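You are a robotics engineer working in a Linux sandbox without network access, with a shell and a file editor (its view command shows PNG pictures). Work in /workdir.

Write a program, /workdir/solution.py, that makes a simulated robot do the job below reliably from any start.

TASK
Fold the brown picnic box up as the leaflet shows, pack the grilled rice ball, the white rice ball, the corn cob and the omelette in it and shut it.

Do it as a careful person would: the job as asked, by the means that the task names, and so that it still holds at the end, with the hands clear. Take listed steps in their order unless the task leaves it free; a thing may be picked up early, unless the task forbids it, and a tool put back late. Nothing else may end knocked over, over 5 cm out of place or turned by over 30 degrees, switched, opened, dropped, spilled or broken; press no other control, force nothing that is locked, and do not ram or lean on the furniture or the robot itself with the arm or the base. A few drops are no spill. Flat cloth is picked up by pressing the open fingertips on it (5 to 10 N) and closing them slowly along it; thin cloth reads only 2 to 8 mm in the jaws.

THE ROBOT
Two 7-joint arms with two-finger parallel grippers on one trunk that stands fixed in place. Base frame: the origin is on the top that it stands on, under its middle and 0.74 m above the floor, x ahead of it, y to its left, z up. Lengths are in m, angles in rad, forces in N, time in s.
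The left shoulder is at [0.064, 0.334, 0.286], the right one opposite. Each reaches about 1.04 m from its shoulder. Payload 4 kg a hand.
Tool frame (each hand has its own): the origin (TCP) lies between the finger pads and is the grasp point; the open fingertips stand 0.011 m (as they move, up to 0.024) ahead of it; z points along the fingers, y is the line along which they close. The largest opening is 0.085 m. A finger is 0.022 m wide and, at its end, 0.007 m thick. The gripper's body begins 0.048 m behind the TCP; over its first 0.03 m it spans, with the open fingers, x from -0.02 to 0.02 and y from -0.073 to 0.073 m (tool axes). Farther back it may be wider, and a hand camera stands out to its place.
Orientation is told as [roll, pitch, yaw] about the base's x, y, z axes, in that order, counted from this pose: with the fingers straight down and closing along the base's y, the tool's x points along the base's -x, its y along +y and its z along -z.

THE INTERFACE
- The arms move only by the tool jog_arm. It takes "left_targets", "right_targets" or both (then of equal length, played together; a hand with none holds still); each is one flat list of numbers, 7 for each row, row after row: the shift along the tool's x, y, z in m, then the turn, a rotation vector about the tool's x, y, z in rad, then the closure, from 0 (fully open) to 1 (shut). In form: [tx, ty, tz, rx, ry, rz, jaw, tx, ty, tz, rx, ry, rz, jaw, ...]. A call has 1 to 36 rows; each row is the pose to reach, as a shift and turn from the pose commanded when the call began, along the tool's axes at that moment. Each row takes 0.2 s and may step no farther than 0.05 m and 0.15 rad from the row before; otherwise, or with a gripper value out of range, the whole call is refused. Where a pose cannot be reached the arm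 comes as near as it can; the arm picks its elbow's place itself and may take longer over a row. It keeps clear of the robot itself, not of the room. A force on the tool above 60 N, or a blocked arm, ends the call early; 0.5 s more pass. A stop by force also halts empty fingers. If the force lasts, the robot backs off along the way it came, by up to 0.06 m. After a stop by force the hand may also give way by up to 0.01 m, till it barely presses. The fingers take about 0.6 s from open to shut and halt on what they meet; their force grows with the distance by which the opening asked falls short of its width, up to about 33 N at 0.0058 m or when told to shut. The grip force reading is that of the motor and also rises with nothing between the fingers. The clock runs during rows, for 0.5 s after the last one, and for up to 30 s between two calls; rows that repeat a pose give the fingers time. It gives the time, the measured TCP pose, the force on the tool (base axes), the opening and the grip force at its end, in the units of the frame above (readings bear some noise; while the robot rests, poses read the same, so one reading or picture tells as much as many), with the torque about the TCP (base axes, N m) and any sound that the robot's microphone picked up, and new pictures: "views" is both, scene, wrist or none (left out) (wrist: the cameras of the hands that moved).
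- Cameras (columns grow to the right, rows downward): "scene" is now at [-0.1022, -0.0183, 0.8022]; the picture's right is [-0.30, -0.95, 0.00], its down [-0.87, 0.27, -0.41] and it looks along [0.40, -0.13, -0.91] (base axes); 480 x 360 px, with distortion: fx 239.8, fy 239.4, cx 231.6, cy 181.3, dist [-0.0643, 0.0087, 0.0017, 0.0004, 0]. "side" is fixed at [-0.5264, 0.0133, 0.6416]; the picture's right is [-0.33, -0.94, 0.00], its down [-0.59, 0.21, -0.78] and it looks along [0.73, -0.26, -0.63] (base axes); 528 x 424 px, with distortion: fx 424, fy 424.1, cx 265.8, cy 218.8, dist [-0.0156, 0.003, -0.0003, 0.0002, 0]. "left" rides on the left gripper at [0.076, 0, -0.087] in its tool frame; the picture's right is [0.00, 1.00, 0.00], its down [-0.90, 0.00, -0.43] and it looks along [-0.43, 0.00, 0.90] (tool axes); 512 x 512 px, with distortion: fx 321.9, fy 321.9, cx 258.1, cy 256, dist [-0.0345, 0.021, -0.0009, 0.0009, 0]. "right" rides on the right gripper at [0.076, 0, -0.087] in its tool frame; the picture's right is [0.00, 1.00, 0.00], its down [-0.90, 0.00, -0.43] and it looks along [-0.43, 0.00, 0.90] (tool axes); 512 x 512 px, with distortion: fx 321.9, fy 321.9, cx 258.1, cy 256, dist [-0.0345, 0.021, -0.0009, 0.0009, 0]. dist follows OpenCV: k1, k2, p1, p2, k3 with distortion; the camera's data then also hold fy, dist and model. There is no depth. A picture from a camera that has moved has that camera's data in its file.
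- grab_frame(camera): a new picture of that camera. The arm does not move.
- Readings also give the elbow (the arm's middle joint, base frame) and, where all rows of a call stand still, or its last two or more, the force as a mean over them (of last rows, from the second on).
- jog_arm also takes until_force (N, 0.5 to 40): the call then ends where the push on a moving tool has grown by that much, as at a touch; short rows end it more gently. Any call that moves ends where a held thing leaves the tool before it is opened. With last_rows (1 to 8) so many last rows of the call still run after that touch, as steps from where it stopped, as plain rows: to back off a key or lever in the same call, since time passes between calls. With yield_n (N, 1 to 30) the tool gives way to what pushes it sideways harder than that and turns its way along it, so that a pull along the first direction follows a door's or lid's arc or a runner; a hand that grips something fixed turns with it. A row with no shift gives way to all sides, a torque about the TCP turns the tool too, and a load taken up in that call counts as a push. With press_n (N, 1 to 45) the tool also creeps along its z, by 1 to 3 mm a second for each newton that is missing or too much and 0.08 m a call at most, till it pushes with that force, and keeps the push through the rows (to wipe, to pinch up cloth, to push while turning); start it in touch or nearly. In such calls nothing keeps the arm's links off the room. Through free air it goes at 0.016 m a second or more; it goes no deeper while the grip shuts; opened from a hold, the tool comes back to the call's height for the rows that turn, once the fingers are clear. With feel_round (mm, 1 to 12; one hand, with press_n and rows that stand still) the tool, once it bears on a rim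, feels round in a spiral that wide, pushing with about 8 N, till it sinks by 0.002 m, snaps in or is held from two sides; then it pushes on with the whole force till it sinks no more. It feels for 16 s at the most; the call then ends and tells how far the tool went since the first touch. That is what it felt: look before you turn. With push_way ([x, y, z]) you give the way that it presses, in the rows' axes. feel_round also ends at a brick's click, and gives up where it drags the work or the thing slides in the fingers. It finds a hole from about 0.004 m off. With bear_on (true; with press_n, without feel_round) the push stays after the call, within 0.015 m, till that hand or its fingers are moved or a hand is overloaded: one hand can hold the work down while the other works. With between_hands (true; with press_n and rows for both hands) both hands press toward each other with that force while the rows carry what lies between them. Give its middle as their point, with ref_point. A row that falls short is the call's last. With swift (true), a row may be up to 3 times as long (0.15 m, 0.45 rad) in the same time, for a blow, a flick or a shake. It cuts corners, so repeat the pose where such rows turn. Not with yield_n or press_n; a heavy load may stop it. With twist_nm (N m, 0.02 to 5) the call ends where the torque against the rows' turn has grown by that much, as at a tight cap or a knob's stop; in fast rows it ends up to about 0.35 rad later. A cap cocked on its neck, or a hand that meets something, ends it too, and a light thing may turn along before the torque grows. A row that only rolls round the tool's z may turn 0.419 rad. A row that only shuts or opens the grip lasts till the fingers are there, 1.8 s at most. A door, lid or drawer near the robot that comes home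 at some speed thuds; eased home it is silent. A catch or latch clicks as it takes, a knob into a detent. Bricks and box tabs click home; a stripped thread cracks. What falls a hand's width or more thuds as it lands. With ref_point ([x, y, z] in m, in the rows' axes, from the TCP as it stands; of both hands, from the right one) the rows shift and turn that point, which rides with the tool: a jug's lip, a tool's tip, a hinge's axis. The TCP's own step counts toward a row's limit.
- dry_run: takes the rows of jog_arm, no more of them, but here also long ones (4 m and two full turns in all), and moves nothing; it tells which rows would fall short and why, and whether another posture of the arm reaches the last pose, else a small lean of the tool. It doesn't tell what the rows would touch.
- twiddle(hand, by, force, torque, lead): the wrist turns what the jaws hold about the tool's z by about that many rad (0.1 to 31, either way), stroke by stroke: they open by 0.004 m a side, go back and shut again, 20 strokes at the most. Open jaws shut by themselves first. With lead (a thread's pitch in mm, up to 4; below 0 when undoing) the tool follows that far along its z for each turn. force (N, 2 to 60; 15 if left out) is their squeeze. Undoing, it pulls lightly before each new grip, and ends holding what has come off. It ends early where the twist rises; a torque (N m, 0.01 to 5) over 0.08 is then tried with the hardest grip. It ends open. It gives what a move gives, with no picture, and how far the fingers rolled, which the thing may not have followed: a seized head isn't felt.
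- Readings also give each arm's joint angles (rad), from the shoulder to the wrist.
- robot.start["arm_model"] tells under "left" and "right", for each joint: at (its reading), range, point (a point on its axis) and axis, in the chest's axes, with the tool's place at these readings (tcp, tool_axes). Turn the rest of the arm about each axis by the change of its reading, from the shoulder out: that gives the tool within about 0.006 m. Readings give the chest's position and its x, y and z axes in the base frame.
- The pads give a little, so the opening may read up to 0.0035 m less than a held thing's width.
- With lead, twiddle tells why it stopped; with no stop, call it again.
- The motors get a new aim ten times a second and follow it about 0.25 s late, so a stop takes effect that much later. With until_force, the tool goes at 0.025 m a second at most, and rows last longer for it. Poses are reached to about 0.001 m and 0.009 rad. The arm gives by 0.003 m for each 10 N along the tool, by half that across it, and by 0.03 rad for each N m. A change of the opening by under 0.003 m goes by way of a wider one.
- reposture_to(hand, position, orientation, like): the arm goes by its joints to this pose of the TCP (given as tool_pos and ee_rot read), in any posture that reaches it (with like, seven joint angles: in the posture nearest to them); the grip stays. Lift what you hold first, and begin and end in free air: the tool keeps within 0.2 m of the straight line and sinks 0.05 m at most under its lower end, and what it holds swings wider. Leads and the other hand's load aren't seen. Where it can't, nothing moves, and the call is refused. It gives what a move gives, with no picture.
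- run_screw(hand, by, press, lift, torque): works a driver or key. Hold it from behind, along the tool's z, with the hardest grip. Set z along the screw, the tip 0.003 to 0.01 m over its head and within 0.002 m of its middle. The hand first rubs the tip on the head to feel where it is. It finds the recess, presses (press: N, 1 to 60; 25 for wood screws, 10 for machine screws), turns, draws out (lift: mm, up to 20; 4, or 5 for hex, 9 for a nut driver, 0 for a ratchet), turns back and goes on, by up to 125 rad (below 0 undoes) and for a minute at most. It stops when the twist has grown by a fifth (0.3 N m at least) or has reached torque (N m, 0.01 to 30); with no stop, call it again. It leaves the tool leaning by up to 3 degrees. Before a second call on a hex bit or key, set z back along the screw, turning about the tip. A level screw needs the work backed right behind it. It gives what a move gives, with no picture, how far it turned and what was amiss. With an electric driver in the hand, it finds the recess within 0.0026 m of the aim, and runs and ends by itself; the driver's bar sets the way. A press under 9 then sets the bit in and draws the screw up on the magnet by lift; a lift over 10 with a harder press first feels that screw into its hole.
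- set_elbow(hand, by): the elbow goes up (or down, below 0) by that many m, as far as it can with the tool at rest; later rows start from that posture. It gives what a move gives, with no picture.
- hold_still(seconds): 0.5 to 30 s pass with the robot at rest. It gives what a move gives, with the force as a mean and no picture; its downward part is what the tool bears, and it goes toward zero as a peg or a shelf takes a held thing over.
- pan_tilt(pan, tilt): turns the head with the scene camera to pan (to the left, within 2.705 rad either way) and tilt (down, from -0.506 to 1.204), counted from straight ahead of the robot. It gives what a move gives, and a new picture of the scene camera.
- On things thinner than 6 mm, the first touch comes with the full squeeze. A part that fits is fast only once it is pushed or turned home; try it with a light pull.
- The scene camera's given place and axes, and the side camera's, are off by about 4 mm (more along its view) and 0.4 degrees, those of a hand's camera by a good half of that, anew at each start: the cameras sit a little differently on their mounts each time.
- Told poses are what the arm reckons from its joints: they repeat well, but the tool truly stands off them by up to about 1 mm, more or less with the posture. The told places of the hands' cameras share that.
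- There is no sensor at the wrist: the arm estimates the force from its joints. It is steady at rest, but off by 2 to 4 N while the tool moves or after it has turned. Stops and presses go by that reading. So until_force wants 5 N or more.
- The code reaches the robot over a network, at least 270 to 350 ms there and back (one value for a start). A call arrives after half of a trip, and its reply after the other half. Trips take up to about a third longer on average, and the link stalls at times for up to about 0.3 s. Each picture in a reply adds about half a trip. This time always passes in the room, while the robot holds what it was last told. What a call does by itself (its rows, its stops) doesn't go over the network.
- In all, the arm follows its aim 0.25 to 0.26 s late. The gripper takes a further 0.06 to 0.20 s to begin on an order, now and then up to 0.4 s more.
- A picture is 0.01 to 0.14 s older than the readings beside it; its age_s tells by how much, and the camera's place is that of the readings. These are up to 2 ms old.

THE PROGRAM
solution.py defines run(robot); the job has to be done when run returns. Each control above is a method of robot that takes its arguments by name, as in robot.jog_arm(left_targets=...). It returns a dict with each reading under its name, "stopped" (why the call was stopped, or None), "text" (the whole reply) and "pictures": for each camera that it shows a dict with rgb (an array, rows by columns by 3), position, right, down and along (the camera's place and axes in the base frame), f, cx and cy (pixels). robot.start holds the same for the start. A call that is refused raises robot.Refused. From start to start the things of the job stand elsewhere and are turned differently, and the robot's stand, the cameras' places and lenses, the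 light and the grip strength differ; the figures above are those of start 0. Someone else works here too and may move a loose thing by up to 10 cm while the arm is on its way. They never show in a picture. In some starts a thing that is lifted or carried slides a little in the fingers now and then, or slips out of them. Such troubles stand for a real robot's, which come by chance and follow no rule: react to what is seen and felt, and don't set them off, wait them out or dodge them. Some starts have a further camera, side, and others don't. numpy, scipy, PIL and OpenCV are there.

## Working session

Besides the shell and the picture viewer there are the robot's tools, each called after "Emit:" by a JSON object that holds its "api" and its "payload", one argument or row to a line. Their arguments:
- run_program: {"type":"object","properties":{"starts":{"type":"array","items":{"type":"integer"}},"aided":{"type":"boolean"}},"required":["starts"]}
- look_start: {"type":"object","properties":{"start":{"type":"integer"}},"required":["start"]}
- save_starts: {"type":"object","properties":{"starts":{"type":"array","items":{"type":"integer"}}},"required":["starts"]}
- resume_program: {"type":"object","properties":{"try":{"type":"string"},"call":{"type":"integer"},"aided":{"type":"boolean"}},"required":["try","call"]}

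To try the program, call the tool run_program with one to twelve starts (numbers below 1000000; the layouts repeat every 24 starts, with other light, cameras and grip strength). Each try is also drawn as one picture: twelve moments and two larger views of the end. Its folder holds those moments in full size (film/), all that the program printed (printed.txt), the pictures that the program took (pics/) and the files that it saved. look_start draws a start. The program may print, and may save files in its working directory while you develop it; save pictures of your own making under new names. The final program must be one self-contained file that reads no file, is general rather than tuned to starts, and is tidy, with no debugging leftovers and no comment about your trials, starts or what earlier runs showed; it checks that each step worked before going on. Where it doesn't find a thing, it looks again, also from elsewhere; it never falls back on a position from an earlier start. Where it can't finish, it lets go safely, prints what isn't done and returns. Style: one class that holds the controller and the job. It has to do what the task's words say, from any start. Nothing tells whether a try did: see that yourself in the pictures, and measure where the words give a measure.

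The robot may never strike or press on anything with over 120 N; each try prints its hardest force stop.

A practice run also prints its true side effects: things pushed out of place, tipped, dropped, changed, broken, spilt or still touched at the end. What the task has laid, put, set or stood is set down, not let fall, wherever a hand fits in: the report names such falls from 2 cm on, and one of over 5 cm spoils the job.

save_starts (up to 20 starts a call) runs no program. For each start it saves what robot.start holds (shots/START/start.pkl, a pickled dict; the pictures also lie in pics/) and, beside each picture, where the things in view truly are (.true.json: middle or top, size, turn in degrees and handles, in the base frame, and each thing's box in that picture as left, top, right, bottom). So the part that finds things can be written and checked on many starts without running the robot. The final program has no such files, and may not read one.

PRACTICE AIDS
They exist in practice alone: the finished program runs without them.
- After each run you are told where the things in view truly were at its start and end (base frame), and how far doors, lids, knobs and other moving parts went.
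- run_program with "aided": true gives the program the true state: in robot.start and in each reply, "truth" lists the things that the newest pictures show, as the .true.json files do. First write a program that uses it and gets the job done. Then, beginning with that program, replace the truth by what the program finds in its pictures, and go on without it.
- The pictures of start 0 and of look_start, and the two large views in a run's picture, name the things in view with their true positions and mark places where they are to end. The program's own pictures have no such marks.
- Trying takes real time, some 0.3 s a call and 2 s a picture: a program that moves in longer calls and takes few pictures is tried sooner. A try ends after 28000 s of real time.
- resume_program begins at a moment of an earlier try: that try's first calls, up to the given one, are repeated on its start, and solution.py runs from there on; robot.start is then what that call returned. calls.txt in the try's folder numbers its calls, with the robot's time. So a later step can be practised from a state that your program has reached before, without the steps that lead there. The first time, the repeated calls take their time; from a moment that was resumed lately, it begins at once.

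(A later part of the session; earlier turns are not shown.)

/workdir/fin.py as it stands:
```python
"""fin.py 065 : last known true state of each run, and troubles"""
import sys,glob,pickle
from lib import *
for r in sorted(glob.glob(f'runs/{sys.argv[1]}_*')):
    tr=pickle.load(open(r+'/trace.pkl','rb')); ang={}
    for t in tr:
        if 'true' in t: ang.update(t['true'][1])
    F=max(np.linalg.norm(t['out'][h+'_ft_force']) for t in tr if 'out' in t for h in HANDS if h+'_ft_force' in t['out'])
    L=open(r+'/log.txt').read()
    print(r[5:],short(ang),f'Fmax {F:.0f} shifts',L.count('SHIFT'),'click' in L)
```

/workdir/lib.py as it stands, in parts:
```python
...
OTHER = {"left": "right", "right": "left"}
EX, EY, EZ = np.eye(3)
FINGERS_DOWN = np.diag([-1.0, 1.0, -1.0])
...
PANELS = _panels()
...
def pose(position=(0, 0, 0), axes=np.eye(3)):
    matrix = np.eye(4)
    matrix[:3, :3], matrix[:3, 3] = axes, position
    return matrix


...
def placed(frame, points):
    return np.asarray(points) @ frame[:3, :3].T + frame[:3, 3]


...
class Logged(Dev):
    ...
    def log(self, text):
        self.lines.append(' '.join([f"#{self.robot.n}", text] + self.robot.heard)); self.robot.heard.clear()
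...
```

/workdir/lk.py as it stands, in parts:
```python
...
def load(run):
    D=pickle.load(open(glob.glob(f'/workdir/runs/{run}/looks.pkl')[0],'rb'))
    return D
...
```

View /workdir/runs/065_start31/film.png

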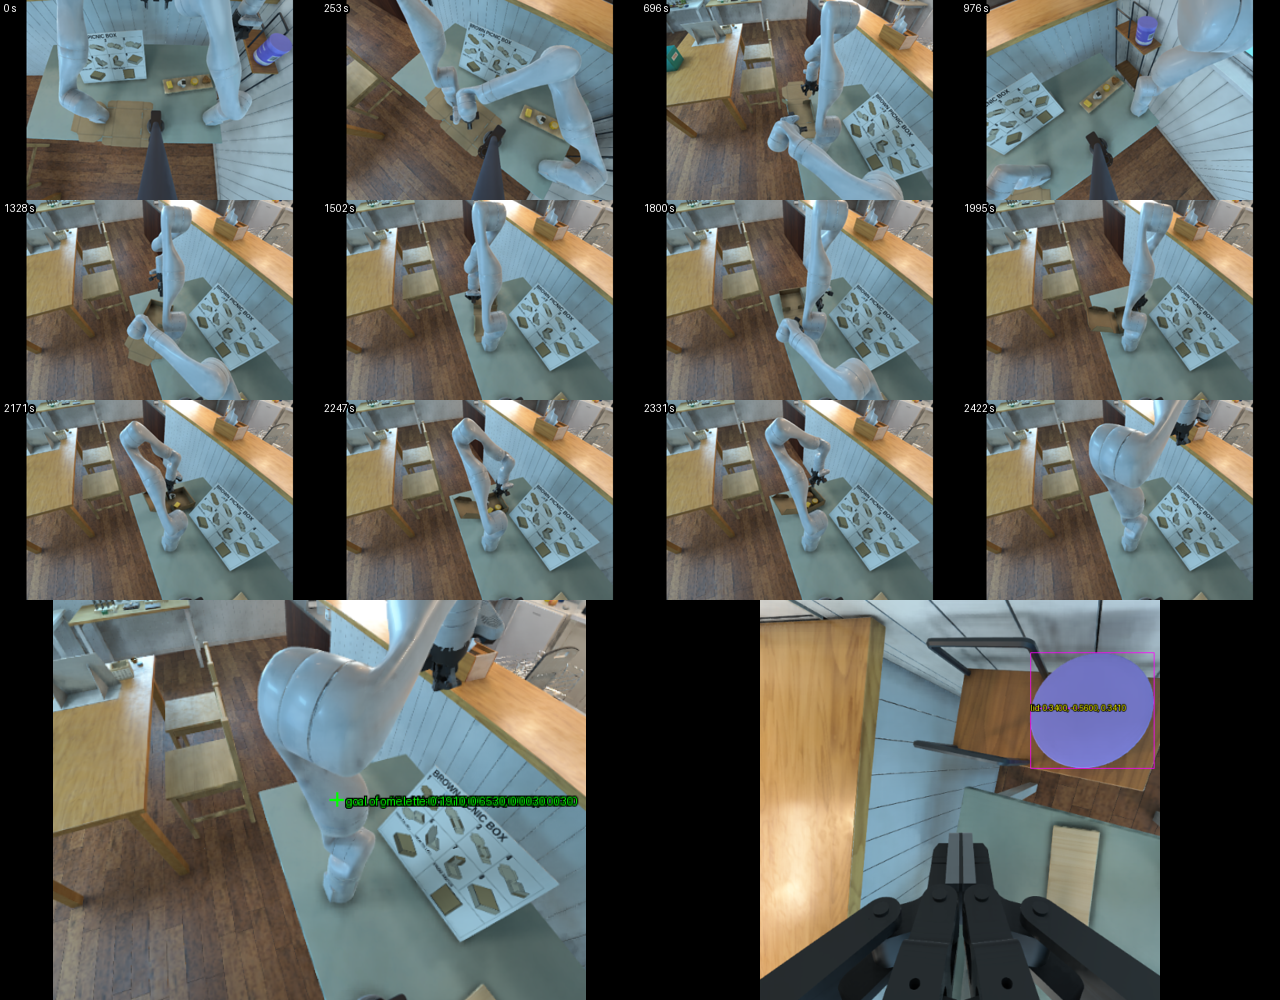

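```bash
cd /workdir; cat ta.py; sed -n 1,16p runs/065_start70/log.txt | cut -c1-200; python3 ta.py 065_start70 left 34-47
```

```text
from pv import *
class Tr(Off):
    def __init__(s,run):
        super().__init__(run); s.T={t['n']:t for t in pickle.load(open(f'runs/{run}/trace.pkl','rb'))}; s.S=pickle.load(open(f'runs/{run}/states.pkl','rb'))
    def at(s,n):
        d=s.d; k=max(k for k in s.S if k<=n); d.__dict__.update(copy.deepcopy(s.S[k])); d.foods,d.packed=({a:Food(*f) for a,f in x.items()} for x in (d.foods,d.packed))
        m=max(m for m in s.T if m<=n and 'left_joint angles' in s.T[m].get('out',{})); d.reading=s.T[m]['out']
        if s.T[n]['box'] is not None: d.box=s.T[n]['box']
        d.opening={h:min(d.reading[h+'_gripper_width'],.085) for h in HANDS}; d.aim={h:d.tool(h) for h in HANDS}; return d
    def gaps(s,n,h):
        d=s.at(n); sp=d.present_spheres(h); B=d.surroundings(); names=['table','bracket','head','pole','wall','counter','things','shelf']; G=[]
        for i,b in enumerate(B):
            g=block_gap(sp[:,None],[b]); G.append((g.min(),names[i] if i<len(names) else f'b{i}',g.argmin()))
        for nm,b in zip(PANELS,panel_blocks(d.box,d.angles)):
            g=block_gap(sp[:,None],[b]); G.append((g.min(),nm,g.argmin()))
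        for nm,o in (('other',d.present_spheres(OTHER[h])),('ocol',d.column(OTHER[h]))):
            g=sphere_gap(sp[:,None],o); G.append((g.min(),nm+str(sphere_gap(o[:,None],sp).argmin()),g.argmin()))
        g=sphere_gap(sp[:-11,None],d.column(h)); G.append((g.min(),'owncol',g.argmin()))
        return ' '.join(f"{nm}:{g*1000:.0f}@{k}" for g,nm,k in sorted(G)[:3])
    def show(s,a,b,h):
        for n in range(a,b+1):
            t=s.T[n]; o=t.get('out',{})
            if h+'_tool_pos' not in o:
                if 'out' not in t: print(n,t['k'],'REFUSED',t['a'].get('hand'),np.round(t['a'].get('like',0),2))
                continue
            print(n,t['k'][:4],t['a'].get('hand',''.join(k[0] for k in t['a'] if 'targets' in k))[:1],t['who'][1][:9],np.round(o[h+'_tool_pos'],3),'F',np.round(o[h+'_ft_force']),'w%.0f'%(o[h+'_gripper_width']*1e3),s.gaps(n,h),(o.get('stopped') or '')[:20], ('dq%.2f'%np.abs(np.array(t['a']['like'])-o[t['a']['hand']+'_joint angles']).max()) if 'like' in t['a'] else '')
if __name__=='__main__':
    import sys; X=Tr(sys.argv[1])
    for r in sys.argv[3:]: X.show(*map(int,r.split('-')),sys.argv[2])
#0 SURVEY
#14   r0 loose lrssss m0.77 s439 d1.9 moved(-3,-4,-0.6) err(-1,-1,-0.0) 
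#17   r1 grb ok m0.97 sh1.00 z12 err(-1,0,5.1) tilt 0
#17   r1 wrb ok m0.83 sh1.00 z12 err(-0,-2,2.5) tilt 0
#17   r1 cc ok m0.85 sh1.00 z12 err(-1,-1,-0.0) tilt 0
#17   r1 omele ok m0.88 sh1.00 z12 err(-1,-0,1.0) tilt 0
#17   table(247.5,-91.3,45.3) leaflet(214.7,-17.4,-47.4) board(384.1,-426.8,-46.9) errs (-0,2,-0.4) (1,1,0.1)
#17 SHIFT 17 to (-242.7,38.1,45.9) t343
#29   r2 FIRM slr m0.80 s93 d1.3 moved(-0,-0,-0.0) err(-1,-2,0.0) 
#33   r3 loose sl m0.79 s101 d2.5 moved(11,-25,-1.9) err(-1,0,-0.1) 
#40   r4 FIRM sl m0.81 s50 d1.4 moved(0,-0,-0.0) err(-1,-0,-0.1) 
#55   r5 loose sl m0.31 s-20 d5.1 / lsl m0.31 s-38 d6.5 / llsl m0.34 s-37 d5.6 / lllsl m0.39 s18 d4.4 moved(0,0,0.0) err(-11,155,1.9) 
#55 TROUBLE the box cannot be made out
#58 SURVEY
#73   r6 loose lrssss m0.81 s408 d1.4 moved(5,-156,-1.9) err(-1,-1,-0.0) 
#76   r7 grb ok m0.99 sh1.00 z12 err(1,-1,0.1) tilt 0
34 repo l <genexpr> [ 0.214 -0.212  0.12 ] F [-0.  1. -6.] w0 b8:58@17 right side:91@1 floor:91@1  dq0.01
35 repo l <genexpr> [ 0.153 -0.228  0.116] F [-1. -0. -8.] w0 b8:50@17 ocol5:50@6 floor:89@1  dq0.02
36 repo l <genexpr> [ 0.107 -0.23   0.112] F [-0. -1. -7.] w0 ocol4:17@6 b8:45@17 floor:85@0  dq0.03
37 jog_ l ease_to [ 0.107 -0.23   0.033] F [ 0.  0. -0.] w0 floor:7@0 table:11@0 ocol1:18@6  
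38 jog_ l take_hold [ 0.107 -0.23   0.03 ] F [-1.  0.  2.] w0 floor:3@0 table:6@0 ocol1:16@6  
41 jog_ l play [-0.031 -0.109  0.03 ] F [-1.  0.  1.] w0 lid:3@0 table:6@0 bracket:23@7  
42 jog_ l play [-0.031 -0.109  0.112] F [-2. -2.  1.] w0 pole:38@7 bracket:57@5 b8:66@17  
43 pan_  look [-0.031 -0.109  0.111] F [-1. -1.  0.] w0 pole:38@7 bracket:56@5 b8:66@17  
45 repo l <genexpr> [-0.028 -0.115  0.167] F [ 0. -1.  3.] w0 ocol6:42@16 other17:51@15 pole:54@14  dq0.01
46 repo l <genexpr> [-0.022 -0.118  0.222] F [-0.  1.  7.] w0 pole:44@6 b8:83@17 other19:89@27  dq0.02
47 jog_ l set_openi [-0.022 -0.118  0.222] F [-0. -0.  6.] w85 pole:30@4 ocol6:78@7 other17:82@7  
```

```bash
cd /workdir && grep -h -A2 " [LR]S [0-9]" runs/065_start20/log.txt runs/065_start21/log.txt | grep -v FIRM | cut -c1-220; python3 ta.py 065_start20 right 32-42;  python3 ta.py 065_start20 left 32-42
```

```text
#17 LS 1.6 r(-157,-65)z(-0.1,0.6)x(-1.0,0.0) l(55,-70)z(-0.3,0.2)x(0.0,1.0) at(226.9,-240.9,35.4) t613
#46   r3 loose slr m0.48 s45 d2.6 [71 m0.59 l54] [-7 m0.69 l53] [-9 m0.75 l19] / lslr m0.53 s157 d1.9 [69 m0.59 l90] [-6 m0.69 l67] [-9 m0.77 l49] moved(8,3,-1.0) err(-0,-1,-0.3) ls=69
--
#49 LS 1.7 r(-157,-65)z(-0.1,0.6)x(-1.0,0.0) l(55,-70)z(-0.2,-0.3)x(-0.0,1.0) at(232.1,-233.6,34.4) t774
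#73   r5 loose slr m0.63 s150 d2.0 [81 m0.63 l48] [-9 m0.71 l30] [-13 m0.77 l19] moved(0,5,0.2) err(-1,-1,-0.3) ls=80
--
#89 RS 1.9 r(157,-65)z(0.1,0.6)x(1.0,-0.0) l(-55,-70)z(-0.3,-0.5)x(-0.1,0.9) at(215.4,-271.3,30.6) t929
#111   r9 loose slr m0.61 s125 d1.9 [75 m0.67 l24] [-8 m0.72 l20] [-12 m0.78 l24] moved(2,2,-0.1) err(-0,-1,-0.1) rs=75
--
#18 RS 0.9 l(157,0)z(0.1,-0.2)x(1.0,-0.0) r(-55,-0)z(0.3,0.5)x(1.0,-0.1) at(241.6,-372.7,45.9) t201
#43   r3 loose slr m0.77 s177 d2.0 [83 m0.77 l105] [-43 m0.77 l33] [-43 m0.77 l51] moved(0,1,-0.3) err(0,-0,0.1) rs=83
--
#60 LS 1.5 r(-157,-35)z(-0.1,0.6)x(-1.0,0.0) l(10,-35)z(-0.5,-0.0)x(0.8,-0.0) at(255.4,-288.7,37.7) t424
#82   r7 loose slr m0.55 s102 d2.2 [75 m0.64 l22] [-9 m0.72 l26] [-15 m0.78 l30] moved(7,5,-0.7) err(-0,0,-0.1) ls=73
33 jog_ r play [ 0.166 -0.384  0.036] F [-6. -6.  2.] w0 left side:9@1 left front ear:10@1 table:12@1  
34 jog_ r play [ 0.225 -0.341  0.042] F [-2. -6. 30.] w0 floor:15@1 front:18@1 table:18@1  
35 jog_ r press_dow [ 0.224 -0.341  0.042] F [-0. -1. 29.] w0 floor:15@1 front:17@1 table:18@1  
36 hold  fold [ 0.224 -0.341  0.042] F [-0. -1. 29.] w0 floor:14@1 front:17@1 table:18@1  
37 jog_ r play [ 0.219 -0.345  0.107] F [1. 0. 1.] w0 other9:72@14 floor:80@1 front:81@1  
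38 jog_ l lift [ 0.219 -0.345  0.107] F [2. 0. 1.] w0 other7:42@14 floor:80@1 front:81@1  
42 repo r <genexpr> [ 0.352 -0.474  0.263] F [ 0.  1. -1.] w0 other12:135@14 b14:200@1 b12:201@1  dq0.03
33 jog_ r play [ 0.327 -0.261  0.026] F [ 1.  7. 34.] w0 floor:-3@0 table:0@0 front:5@0  
34 jog_ r play [ 0.327 -0.261  0.026] F [ 2.  7. 34.] w0 floor:-3@0 table:-0@0 front:5@0  
35 jog_ r press_dow [ 0.327 -0.261  0.026] F [ 2.  7. 34.] w0 floor:-3@0 table:-0@0 front:5@0  
36 hold  fold [ 0.327 -0.261  0.026] F [ 2.  7. 34.] w0 floor:-3@0 table:-0@0 front:5@0  
37 jog_ r play [ 0.327 -0.261  0.026] F [ 2.  7. 34.] w0 floor:-3@0 table:0@0 front:5@0  
38 jog_ l lift [ 0.32  -0.256  0.126] F [ 1. -2.  2.] w0 other14:42@7 b8:78@6 b9:85@6  
42 repo r <genexpr> [ 0.321 -0.257  0.125] F [1. 0. 3.] w0 b8:78@6 b9:85@6 floor:97@0  dq0.03
```

```bash
cd /workdir && cat > t25.py <<'E'
import sys,glob,pickle
from lib import *
rows=[]
for r in sorted(glob.glob('runs/06[35]_*')):
    tr={t['n']:t for t in pickle.load(open(r+'/trace.pkl','rb'))}
    for m in re.finditer(r'#(\d+) ('+sys.argv[1]+r') (\S+) (\S+) (\S+)',open(r+'/log.txt').read()):
        n=int(m[1]); h={'l':'left','r':'right'}[m[4][0]]; name={'LS':'left side','RS':'right side','LW':'left wing','RW':'right wing','FLAP':'flap'}[m[2]]
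        k=next((k for k in range(n,n+60) if k in tr and tr[k]['k']=='hold_still'),None)
        if k is None: continue
        o=tr[k]['out']; box=tr[k]['box']; P=PANELS[name]
        T=pose(o[h+'_tool_pos'],Rotation.from_euler('xyz',o[h+'_ee_rot']).as_matrix()@FINGERS_DOWN); T=np.linalg.inv(box)@T; tip=placed(T,[0,0,.024])-P.hinge
        F=box[:3,:3].T@o[h+'_ft_force']; j=max(j for j in range(n,k) if tr[j]['who'][1]=='play'); F0=box[:3,:3].T@tr[j]['out'][h+'_ft_force']
        res=next((tr[j]['true'] for j in range(k,k+30) if j in tr and name in tr[j].get('true',(0,{}))[1]),None)
        mv=(np.linalg.inv(box)@res[0])[:3,3]@P.out*1000 if res and res[0] is not None else np.nan
        rows.append((abs(T[:3,2]@np.cross(EZ,P.out)),f"{r[5:]:12} {m[2]} {m[3]} {m[4]:36} u{tip@P.out*1000:.0f} z{tip[2]*1000+1.6:.0f} F0 {F0[2]:.0f} F({F@P.out:.0f},{F[2]:.0f}) hold {o[OTHER[h]+'_ft_force'][2]:.0f} mv{mv:.0f} -> {res and res[1][name]}"))
for _,s in sorted(rows): print(s)
E
python3 t25.py 'LS|RS'
```

```text
065_start35  LS 1.4 r(-157,35)z(-0.1,0.0)x(-1.0,0.0)     u-26 z14 F0 30 F(1,26) hold 26 mv-3 -> 160.9
065_start17  RS 1.7 l(157,-0)z(0.1,0.0)x(-1.0,-0.0)      u-21 z13 F0 26 F(1,25) hold 31 mv-2 -> 160.4
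065_start70  RS 1.3 l(157,35)z(0.1,0.0)x(1.0,-0.0)       u-24 z14 F0 27 F(3,26) hold 32 mv-2 -> 161.2
065_start35  RS 0.8 r(157,0)z(0.1,0.0)x(1.0,-0.0)        u-26 z15 F0 21 F(0,27) hold 35 mv-2 -> 161.4
065_start56  RS 1.8 l(157,35)z(0.1,-0.0)x(-1.0,0.0)      u-26 z14 F0 26 F(-1,26) hold 24 mv-2 -> 161.3
065_start16  LS 1.0 r(-157,65)z(-0.1,-0.0)x(-1.0,0.0)    u-21 z14 F0 23 F(-1,27) hold 36 mv-1 -> 160.5
065_start31  LS 0.6 r(-157,0)z(-0.1,0.0)x(-1.0,0.0)      u-25 z15 F0 22 F(-0,27) hold 30 mv1 -> 161.5
065_start23  RS 1.1 l(157,-35)z(0.1,0.0)x(1.0,-0.0)      u-24 z14 F0 18 F(1,28) hold 27 mv-2 -> 161.5
065_start19  RS 1.0 l(157,-35)z(0.1,0.0)x(1.0,-0.0)      u-22 z13 F0 16 F(2,26) hold 37 mv-2 -> 161.3
063_start10  RS 0.8 r(157,-0)z(0.1,-0.0)x(1.0,-0.0)      u-19 z13 F0 19 F(0,26) hold 37 mv-0 -> 161.2
065_start42  LS 1.0 r(-157,-35)z(-0.1,0.2)x(-1.0,0.0)    u-25 z13 F0 26 F(-1,26) hold 25 mv-9 -> 160.3
063_start10  LS 1.2 l(-157,0)z(-0.1,-0.2)x(-1.0,0.0)     u-27 z13 F0 26 F(2,26) hold 22 mv-9 -> 161.0
063_start32  RS 1.3 l(157,35)z(0.1,-0.2)x(1.0,-0.0)      u-25 z14 F0 25 F(1,27) hold 37 mv-4 -> 161.1
063_start29  LS 0.7 r(-157,-0)z(-0.1,0.2)x(-1.0,0.0)     u-28 z15 F0 26 F(-1,28) hold 38 mv-4 -> 161.3
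065_start70  LS 2.5 r(-157,0)z(-0.1,-0.2)x(-1.0,0.0)     u-25 z14 F0 33 F(-0,24) hold 34 mv-6 -> 160.5
063_start46  LS 1.9 r(-157,-65)z(-0.1,-0.2)x(-1.0,0.0)   u-19 z12 F0 32 F(3,27) hold 38 mv-4 -> 160.6
063_start26  RS 1.3 r(157,0)z(0.1,-0.2)x(1.0,-0.0)       u-26 z14 F0 30 F(2,24) hold 30 mv-6 -> 161.2
063_start32  LS 1.6 l(-157,65)z(-0.3,-0.2)x(-1.0,0.0)    u-23 z19 F0 20 F(1,28) hold 32 mv1 -> 158.1
063_start37  RS 1.2 l(157,65)z(0.1,-0.2)x(1.0,-0.0)      u-26 z18 F0 19 F(0,25) hold 35 mv-2 -> 156.4
063_start26  LS 1.6 l(-157,35)z(-0.1,-0.2)x(-1.0,0.0)    u-25 z15 F0 23 F(-0,26) hold 34 mv-2 -> 160.8
063_start33  RS 2.0 l(157,35)z(0.3,0.2)x(1.0,-0.0)       u-27 z18 F0 20 F(0,25) hold 24 mv-3 -> 161.2
063_start38  RS 1.1 l(157,-35)z(0.3,-0.2)x(1.0,-0.0)     u-16 z15 F0 23 F(1,27) hold 36 mv-1 -> 160.6
065_start17  LS 1.1 r(-157,-0)z(-0.1,0.2)x(-1.0,0.0)     u-24 z15 F0 23 F(1,27) hold 36 mv-1 -> 161.3
063_start29  RS 0.6 l(157,0)z(0.1,-0.2)x(1.0,-0.0)       u-25 z14 F0 19 F(0,27) hold 32 mv-4 -> 161.2
065_start42  RS 0.8 l(157,0)z(0.1,-0.2)x(1.0,-0.0)       u-26 z15 F0 12 F(-0,27) hold 35 mv-1 -> 161.8
065_start21  RS 0.9 l(157,0)z(0.1,-0.2)x(1.0,-0.0)       u-20 z14 F0 20 F(1,25) hold 32 mv-0 -> 160.8
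063_start39  RS 1.3 l(157,0)z(0.1,-0.2)x(1.0,-0.0)       u-24 z14 F0 16 F(2,25) hold 23 mv-1 -> 161.3
063_start39  LS 1.3 r(-157,-65)z(-0.1,0.5)x(-1.0,0.0)    u-25 z21 F0 29 F(2,27) hold 36 mv-7 -> 151.0
065_start19  LS 1.0 r(-157,-0)z(-0.1,0.5)x(-1.0,0.0)     u-25 z15 F0 28 F(1,27) hold 40 mv-4 -> 161.1
063_start38  LS 1.7 l(-157,-65)z(-0.1,-0.5)x(1.0,-0.0)   u-26 z15 F0 32 F(-0,25) hold 37 mv-4 -> 160.8
063_start37  LS 1.1 r(-157,-0)z(-0.1,0.5)x(-1.0,0.0)     u-27 z15 F0 29 F(2,25) hold 36 mv-5 -> 160.9
065_start28  LS 1.3 r(-157,35)z(-0.1,0.5)x(-1.0,0.0)     u-25 z14 F0 27 F(2,28) hold 35 mv-4 -> 161.2
063_start7   RS 1.3 l(157,-0)z(0.1,0.5)x(-1.0,0.0)       u-27 z15 F0 32 F(-0,25) hold 28 mv-6 -> 160.4
065_start23  LS 1.0 r(-157,-0)z(-0.1,0.5)x(-1.0,0.0)     u-23 z13 F0 31 F(1,26) hold 35 mv-7 -> 160.3
065_start31  RS 1.6 l(157,-0)z(0.1,0.5)x(1.0,-0.0)       u-26 z15 F0 30 F(0,26) hold 31 mv-5 -> 160.7
063_start46  RS 1.4 l(157,-35)z(0.1,-0.5)x(1.0,-0.0)     u-22 z14 F0 26 F(-0,28) hold 36 mv-1 -> 161.3
063_start7   LS 1.6 l(-157,-65)z(-0.1,-0.5)x(1.0,-0.0)   u-26 z14 F0 27 F(1,26) hold 27 mv-8 -> 160.7
065_start16  RS 1.4 l(157,65)z(0.1,0.5)x(1.0,-0.0)       u-23 z14 F0 34 F(1,26) hold 35 mv-6 -> 160.7
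065_start56  LS 2.3 l(-157,-35)z(-0.2,-0.5)x(-1.0,0.0)   u-27 z18 F0 22 F(0,26) hold 34 mv-2 -> 161.2
063_start33  LS 1.3 l(-157,-65)z(-0.1,0.5)x(-1.0,0.0)    u-23 z21 F0 24 F(-0,27) hold 34 mv-2 -> 151.5
065_start28  RS 1.2 l(157,0)z(0.1,-0.5)x(-1.0,0.0)       u-22 z15 F0 17 F(-1,25) hold 35 mv-0 -> 160.9
065_start20  RS 1.9 r(157,-65)z(0.1,0.6)x(1.0,-0.0)      u-24 z25 F0 30 F(1,27) hold 30 mv-4 -> 145.8
065_start21  LS 1.5 r(-157,-35)z(-0.1,0.6)x(-1.0,0.0)    u-25 z22 F0 27 F(-1,28) hold 38 mv-7 -> 147.4
065_start20  LS 1.6 r(-157,-65)z(-0.1,0.6)x(-1.0,0.0)    u-25 z24 F0 30 F(1,29) hold 34 mv-10 -> 144.4
065_start20  LS 1.7 r(-157,-65)z(-0.1,0.6)x(-1.0,0.0)    u-22 z26 F0 37 F(2,30) hold 34 mv-0 -> 146.4
```

```bash
cd /workdir && python3 t25.py 'LW|RW|FLAP' | awk '{v=$NF+0; if (v<171 || $0~/0\.6\)x/ || $0 ~/mv-?[5-9]/|| $0 ~/mv-?[0-9][0-9]/) print}' ; python3 t25.py 'LW|RW|FLAP' | wc -l; python3 ta.py 065_start31 left 592-600;  python3 ta.py 065_start31 right 586-600 312-319
```

```text
063_start33  FLAP 0.5 r(-0,362)z(0.0,0.1)x(0.0,1.0)        u-20 z6 F0 4 F(-1,28) hold 29 mv-7 -> 172.0
063_start46  RW 0.6 l(144,233)z(0.1,0.0)x(1.0,-0.0)      u-20 z6 F0 4 F(0,27) hold 33 mv-5 -> 172.0
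065_start21  RW 0.9 r(144,205)z(0.1,-0.2)x(1.0,-0.0)     u-21 z7 F0 2 F(2,29) hold 30 mv-8 -> 172.0
065_start28  RW 0.9 r(144,233)z(0.1,-0.2)x(1.0,-0.0)     u-21 z7 F0 3 F(2,25) hold 34 mv-9 -> 172.0
063_start32  RW 1.8 l(144,233)z(0.1,-0.2)x(1.0,-0.0)     u-20 z6 F0 7 F(1,28) hold 26 mv-5 -> 172.0
063_start38  LW 1.1 l(-144,233)z(-0.1,-0.2)x(-1.0,0.0)   u-20 z6 F0 7 F(-1,27) hold 27 mv-12 -> 172.0
065_start42  LW 0.7 r(-144,205)z(-0.1,0.2)x(-1.0,0.0)    u-20 z7 F0 8 F(1,25) hold 31 mv-5 -> 172.0
063_start37  RW 0.7 r(144,233)z(0.1,-0.2)x(1.0,-0.0)     u-21 z6 F0 6 F(1,29) hold 33 mv-11 -> 172.0
063_start33  RW 1.0 l(144,233)z(0.1,-0.2)x(1.0,-0.0)     u-19 z7 F0 6 F(1,25) hold 34 mv-7 -> 172.0
065_start23  LW 1.1 r(-144,205)z(-0.1,0.5)x(-1.0,0.0)    u-20 z7 F0 8 F(0,28) hold 38 mv-6 -> 172.0
063_start7   RW 1.3 l(144,233)z(0.1,0.5)x(1.0,-0.0)      u-19 z6 F0 4 F(0,27) hold 29 mv-7 -> 172.0
063_start10  RW 0.9 l(144,233)z(0.1,0.5)x(1.0,-0.0)      u-20 z7 F0 6 F(2,27) hold 28 mv-8 -> 172.0
065_start17  FLAP 0.9 l(-20,362)z(-0.5,0.1)x(0.0,1.0)      u-21 z6 F0 5 F(2,27) hold 34 mv-9 -> 172.0
063_start39  RW 1.5 r(144,205)z(0.1,0.5)x(1.0,-0.0)      u-20 z7 F0 7 F(1,28) hold 38 mv-6 -> 172.0
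065_start31  FLAP 1.8 l(-20,362)z(-0.5,0.1)x(0.0,1.0)      u-20 z6 F0 3 F(-0,28) hold 23 mv-10 -> 172.0
065_start31  RW 1.1 l(144,233)z(0.1,0.5)x(1.0,-0.0)      u-20 z7 F0 6 F(3,27) hold 26 mv-9 -> 172.0
065_start31  LW 2.7 l(-144,205)z(-0.1,0.6)x(1.0,-0.0)    u6 z3 F0 43 F(8,10) hold 24 mv-9 -> 98.0
065_start20  RW 1.9 r(144,205)z(0.1,0.6)x(-1.0,-0.0)     u-21 z8 F0 5 F(3,29) hold 29 mv-11 -> 172.0
065_start56  RW 1.7 r(144,205)z(0.1,0.6)x(-1.0,0.0)      u-20 z8 F0 4 F(1,30) hold 30 mv-9 -> 172.0
065_start70  RW 2.2 r(144,233)z(0.1,0.6)x(-1.0,-0.0)     u-20 z9 F0 4 F(3,28) hold 37 mv-9 -> 172.0
065_start16  LW 1.8 l(-144,233)z(-0.1,0.6)x(-1.0,0.0)    u-19 z9 F0 4 F(1,25) hold 28 mv-4 -> 172.0
063_start37  LW 1.5 l(-144,233)z(-0.1,0.6)x(1.0,-0.0)    u-20 z9 F0 6 F(-1,27) hold 34 mv-1 -> 172.0
67
594 jog_ l play [0.118 0.415 0.032] F [  7. -19.   2.] w0 left wing:5@0 table:8@0 left side:22@6  
595 jog_ l play [0.095 0.464 0.045] F [ 14. -26.  43.] w0 left back ear:10@6 left side:16@6 lid:18@0  
596 jog_ l press_dow [0.096 0.459 0.039] F [ 4. -8.  9.] w0 left back ear:11@6 lid:12@0 left wing:13@0  
597 jog_ l press_dow [0.098 0.455 0.033] F [  2. -11.  12.] w0 lid:6@0 left wing:6@0 left back ear:9@6  
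598 jog_ l press_dow [0.1   0.451 0.028] F [  3. -12.  11.] w0 left wing:1@0 lid:1@0 table:4@0  
599 jog_ l press_dow [0.102 0.448 0.022] F [ 4. -7. 11.] w0 left wing:-6@0 lid:-3@0 table:-2@0  
600 hold  fold [0.102 0.448 0.022] F [ 4. -7. 10.] w0 left wing:-6@0 lid:-3@0 table:-2@0  
586 repo l <genexpr> [0.026 0.537 0.11 ] F [-3.  5. -1.] w0 ocol6:29@26 pole:39@21 other17:51@12  dq0.09
587 jog_ r ease_to [0.026 0.537 0.032] F [ 1. -0. -0.] w0 lid:7@1 table:10@1 flap:11@7  
588 jog_ r take_hold [0.026 0.537 0.029] F [ 2. -2.  1.] w0 lid:3@1 table:6@1 flap:9@8  
589 jog_ r press_dow [0.026 0.536 0.025] F [-3.  5. 23.] w0 lid:-0@1 flap:2@8 table:3@1  
590 jog_ r press_dow [0.026 0.536 0.025] F [-2.  5. 25.] w0 lid:1@1 flap:3@8 table:4@1  
594 jog_ l play [0.025 0.537 0.025] F [-4.  9. 24.] w0 lid:0@1 flap:3@8 table:4@1  
595 jog_ l play [0.024 0.538 0.025] F [-6. 12. 21.] w0 lid:-0@1 flap:2@8 table:3@1  
596 jog_ l press_dow [0.024 0.537 0.026] F [-6. 13. 20.] w0 lid:-0@1 flap:2@8 table:3@1  
597 jog_ l press_dow [0.024 0.537 0.026] F [-6. 12. 22.] w0 lid:-0@1 flap:3@8 table:3@1  
598 jog_ l press_dow [0.025 0.537 0.026] F [-4.  6. 24.] w0 lid:-0@1 flap:2@8 table:3@1  
599 jog_ l press_dow [0.025 0.537 0.026] F [-4.  6. 24.] w0 lid:-0@1 flap:3@8 table:3@1  
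600 hold  fold [0.025 0.537 0.026] F [-4.  6. 24.] w0 lid:-0@1 flap:2@8 table:3@1  
312 repo r <genexpr> [-0.187  0.528  0.145] F [-2.  1.  2.] w0 ocol6:41@26 other13:43@14 pole:64@21  dq0.07
313 repo r <genexpr> [-0.005  0.591  0.109] F [-1.  0.  2.] w0 ocol6:9@26 other13:21@6 pole:24@21  dq0.02
314 repo l <genexpr> [-0.005  0.591  0.109] F [-1.  0.  3.] w0 ocol6:9@26 pole:24@21 right back ear:43@0  dq0.03
315 jog_ r ease_to [-0.005  0.59   0.031] F [-0. -0. -0.] w0 floor:7@1 ocol6:7@26 left back ear:7@5  
316 jog_ r take_hold [-0.005  0.59   0.027] F [-1.  0.  1.] w0 floor:3@1 lid:5@13 back:5@1  
317 jog_ r press_dow [-0.005  0.59   0.026] F [-2. -2. 23.] w0 lid:-1@13 table:2@13 floor:2@1  
318 jog_ r press_dow [-0.005  0.59   0.027] F [ 0.  2. -0.] w0 lid:-1@13 table:2@13 floor:4@1 stopped in row 4 (ri 
319 jog_ l free_hand [-0.005  0.59   0.027] F [0. 2. 0.] w0 lid:-1@13 table:2@13 floor:4@1  
```

```bash
cd /workdir && grep -h -B1 "front has not" runs/063_start39/log.txt | cut -c1-250; grep -h -o "heard: [a-z, ]*" runs/06[35]*/log.txt | sort | uniq -c; python3 - <<'E'
import pickle
tr=pickle.load(open('/workdir/runs/065_start31/trace.pkl','rb'))
t=[t for t in tr if 'heard' in t.get('text','')][0]; print(list(t['out'].keys())); print(t['text'][:300]); print({k:v for k,v in t['out'].items() if 'hear' in k or 'sound' in k})
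E
sed -n '/#203 TROUBLE/,/+8p/p' runs/065_start21/log.txt | head -14 | cut -c1-220; for r in 16 23; do grep -A9 "TROUBLE" runs/065_start$r/log.txt | cut -c1-140; done
```

```text
#218   r22 loose slr m0.72 s145 d1.8 [91,180 m0.67 l5] / lslr m0.72 s207 d1.7 [90,181 m0.68 l6] moved(2,4,0.1) err(-0,0,-0.2) front=89 inner=92 ridge=87 204:heard: click, click
#218 TROUBLE the front has not stayed folded
     22 heard: click, click
      1 heard: thud, thud
['stopped', 'clock', 'left_tool_pos', 'left_ee_rot', 'left_ft_force', 'left_moment', 'left_gripper_width', 'left_grip_force', 'left_joint angles', 'left_elbow', 'right_tool_pos', 'right_ee_rot', 'right_ft_force', 'right_moment', 'right_gripper_width', 'right_grip_force', 'right_joint angles', 'right_elbow', "left joints allow a turn about the tool's z of", 'chest position', 'chest axes', 'head pan, tilt', 'heard', 'stops so far']
left joints allow a turn about the tool's z of: [1.92, -6.283] | heard: click, click | stops so far: 1
{'heard': 'click, click'}
#203 TROUBLE the inner wall is caught across the fingers
#208 SURVEY
#229   r21 loose lrssss m0.71 s302 d1.3 [50,133 m0.75 l39] / rlrssss m0.70 s392 d1.2 [52,133 m0.74 l72] moved(3,2,0.3) err(0,0,0.1) front=51 inner=35 ridge=47
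#232   r22 grb ok m0.99 sh1.00 z12 err(0,0,1.7) tilt 0
#232   r22 wrb ok m0.82 sh1.00 z12 err(-0,0,1.6) tilt 0
#232   r22 cc ok m0.86 sh1.00 z12 err(0,0,-0.0) tilt 0
#232   r22 omele ok m0.87 sh1.00 z12 err(0,0,0.7) tilt 0
#232   table(318.8,-161.2,45.5) leaflet(317.0,-90.4,-47.9) board(468.3,-500.3,-45.2) errs (-1,-0,-0.9) (1,2,-0.2)
#232 FRONT 0.6 r(22,-99)z(-0.2,0.4)x(1.0,0.1) l(-0,115)z(0.0,0.0)x(-1.0,0.0) at(185.2,-194.2,49.4) t1294
#245   r23 FIRM slr m0.68 s148 d1.0 moved(-0,0,0.1) err(-0,0,0.1) 
#268   r24 loose slr m0.74 s159 d1.3 [90,270 m0.74 l3] / lslr m0.73 s254 d1.2 [89,269 m0.73 l22] moved(1,0,0.2) err(-1,-0,0.2) front=89 inner=88 ridge=91 250:STOP  the held thing left the tool; the comma 254:heard: click
#268 SHIFT 21 to (185.5,-151.6,-154.3) t1394
#275   r25 FIRM slr m0.80 s66 d1.2 moved(-0,0,-0.1) err(-2,-1,0.0) 
#283   r26 FIRM slr m0.82 s115 d1.2 moved(0,0,-0.0) err(-0,1,-0.0) 
#494 TROUBLE the left hand was stopped (stopped in row 21 (left hand): the held thing left the tool; the commanded pose is now the measured 
#498 SURVEY
#510   r48 loose lssss m0.64 s120 d2.8 moved(2,0,0.1) err(1,0,-0.1) 
#516   r49 grb NO m0.98 sh0.58 z12 err(1,-0,4.4) tilt 0
#516   r49 wrb NO m0.37 sh1.00 z12 err(297,-290,-152.3) tilt 0
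#516   r49 cc ok m0.88 sh1.00 z12 err(0,-0,0.0) tilt 0
#516   r49 omele ok m0.85 sh1.00 z12 err(1,0,0.3) tilt 0
#518   r50 grb ok m0.98 sh1.00 z12 err(1,-1,2.2) tilt 0
#521   r51 grb ok m0.97 sh1.00 z12 err(1,-0,2.2) tilt 0
#527   r52 wrb ok m0.70 sh1.00 z0 err(0,0,2.4) tilt 0
--
#580 TROUBLE the left hand was stopped (stopped in row 19 (left hand): the held thing left the tool; the commanded pose is now the measured 
#584 SURVEY
#596   r64 loose lssss m0.64 s111 d2.7 moved(0,0,-0.0) err(1,0,-0.1) 
#602   r65 wrb NO m0.95 sh0.44 z3 err(-1,2,-3.4) tilt 0
#602   r65 cc NO m0.04 sh0.36 z3 err(28,49,-0.0) tilt 0
#602   r65 grb NO m0.50 sh1.00 z12 err(140,-130,44.4) tilt 0
#602   r65 omele ok m0.87 sh1.00 z12 err(0,1,0.9) tilt 0
#605   r66 grb ok m1.00 sh1.00 z0 err(-0,1,-0.9) tilt 0
#607   r67 grb ok m1.00 sh1.00 z0 err(-0,1,-0.9) tilt 0
#607   table(255.0,211.3,0.0) leaflet(350.9,259.4,-92.1) board(290.6,-155.0,-55.3) errs (-2,2,-0.1) (1,1,0.7)
#327 TROUBLE the right hand was stopped (stopped in row 8 (right hand): the held thing left the tool; the commanded pose is now the measured
#331 SURVEY
#350   r34 loose lrssss m0.68 s318 d1.7 moved(-1,1,0.2) err(0,1,0.1) 
#353   r35 grb ok m0.98 sh1.00 z12 err(0,1,1.1) tilt 0
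#353   r35 wrb ok m0.85 sh1.00 z12 err(-0,-0,-0.4) tilt 0
#353   r35 cc ok m0.80 sh1.00 z12 err(-1,-0,0.0) tilt 0
#353   r35 omele ok m0.85 sh1.00 z12 err(-1,-0,0.1) tilt 0
#353   table(247.5,-93.8,44.7) leaflet(280.1,6.4,-44.3) board(452.6,-490.4,128.4) errs (0,1,-0.3) (-1,0,0.4)
#353 CC 0.2 r(-191,-111)z(-0.2,0.1)x(0.8,-0.5)  at(386.7,-298.7,68.2) t1624
#357   r36 cc ok m0.88 sh1.00 z12 err(-1,-1,0.0) tilt 0
```

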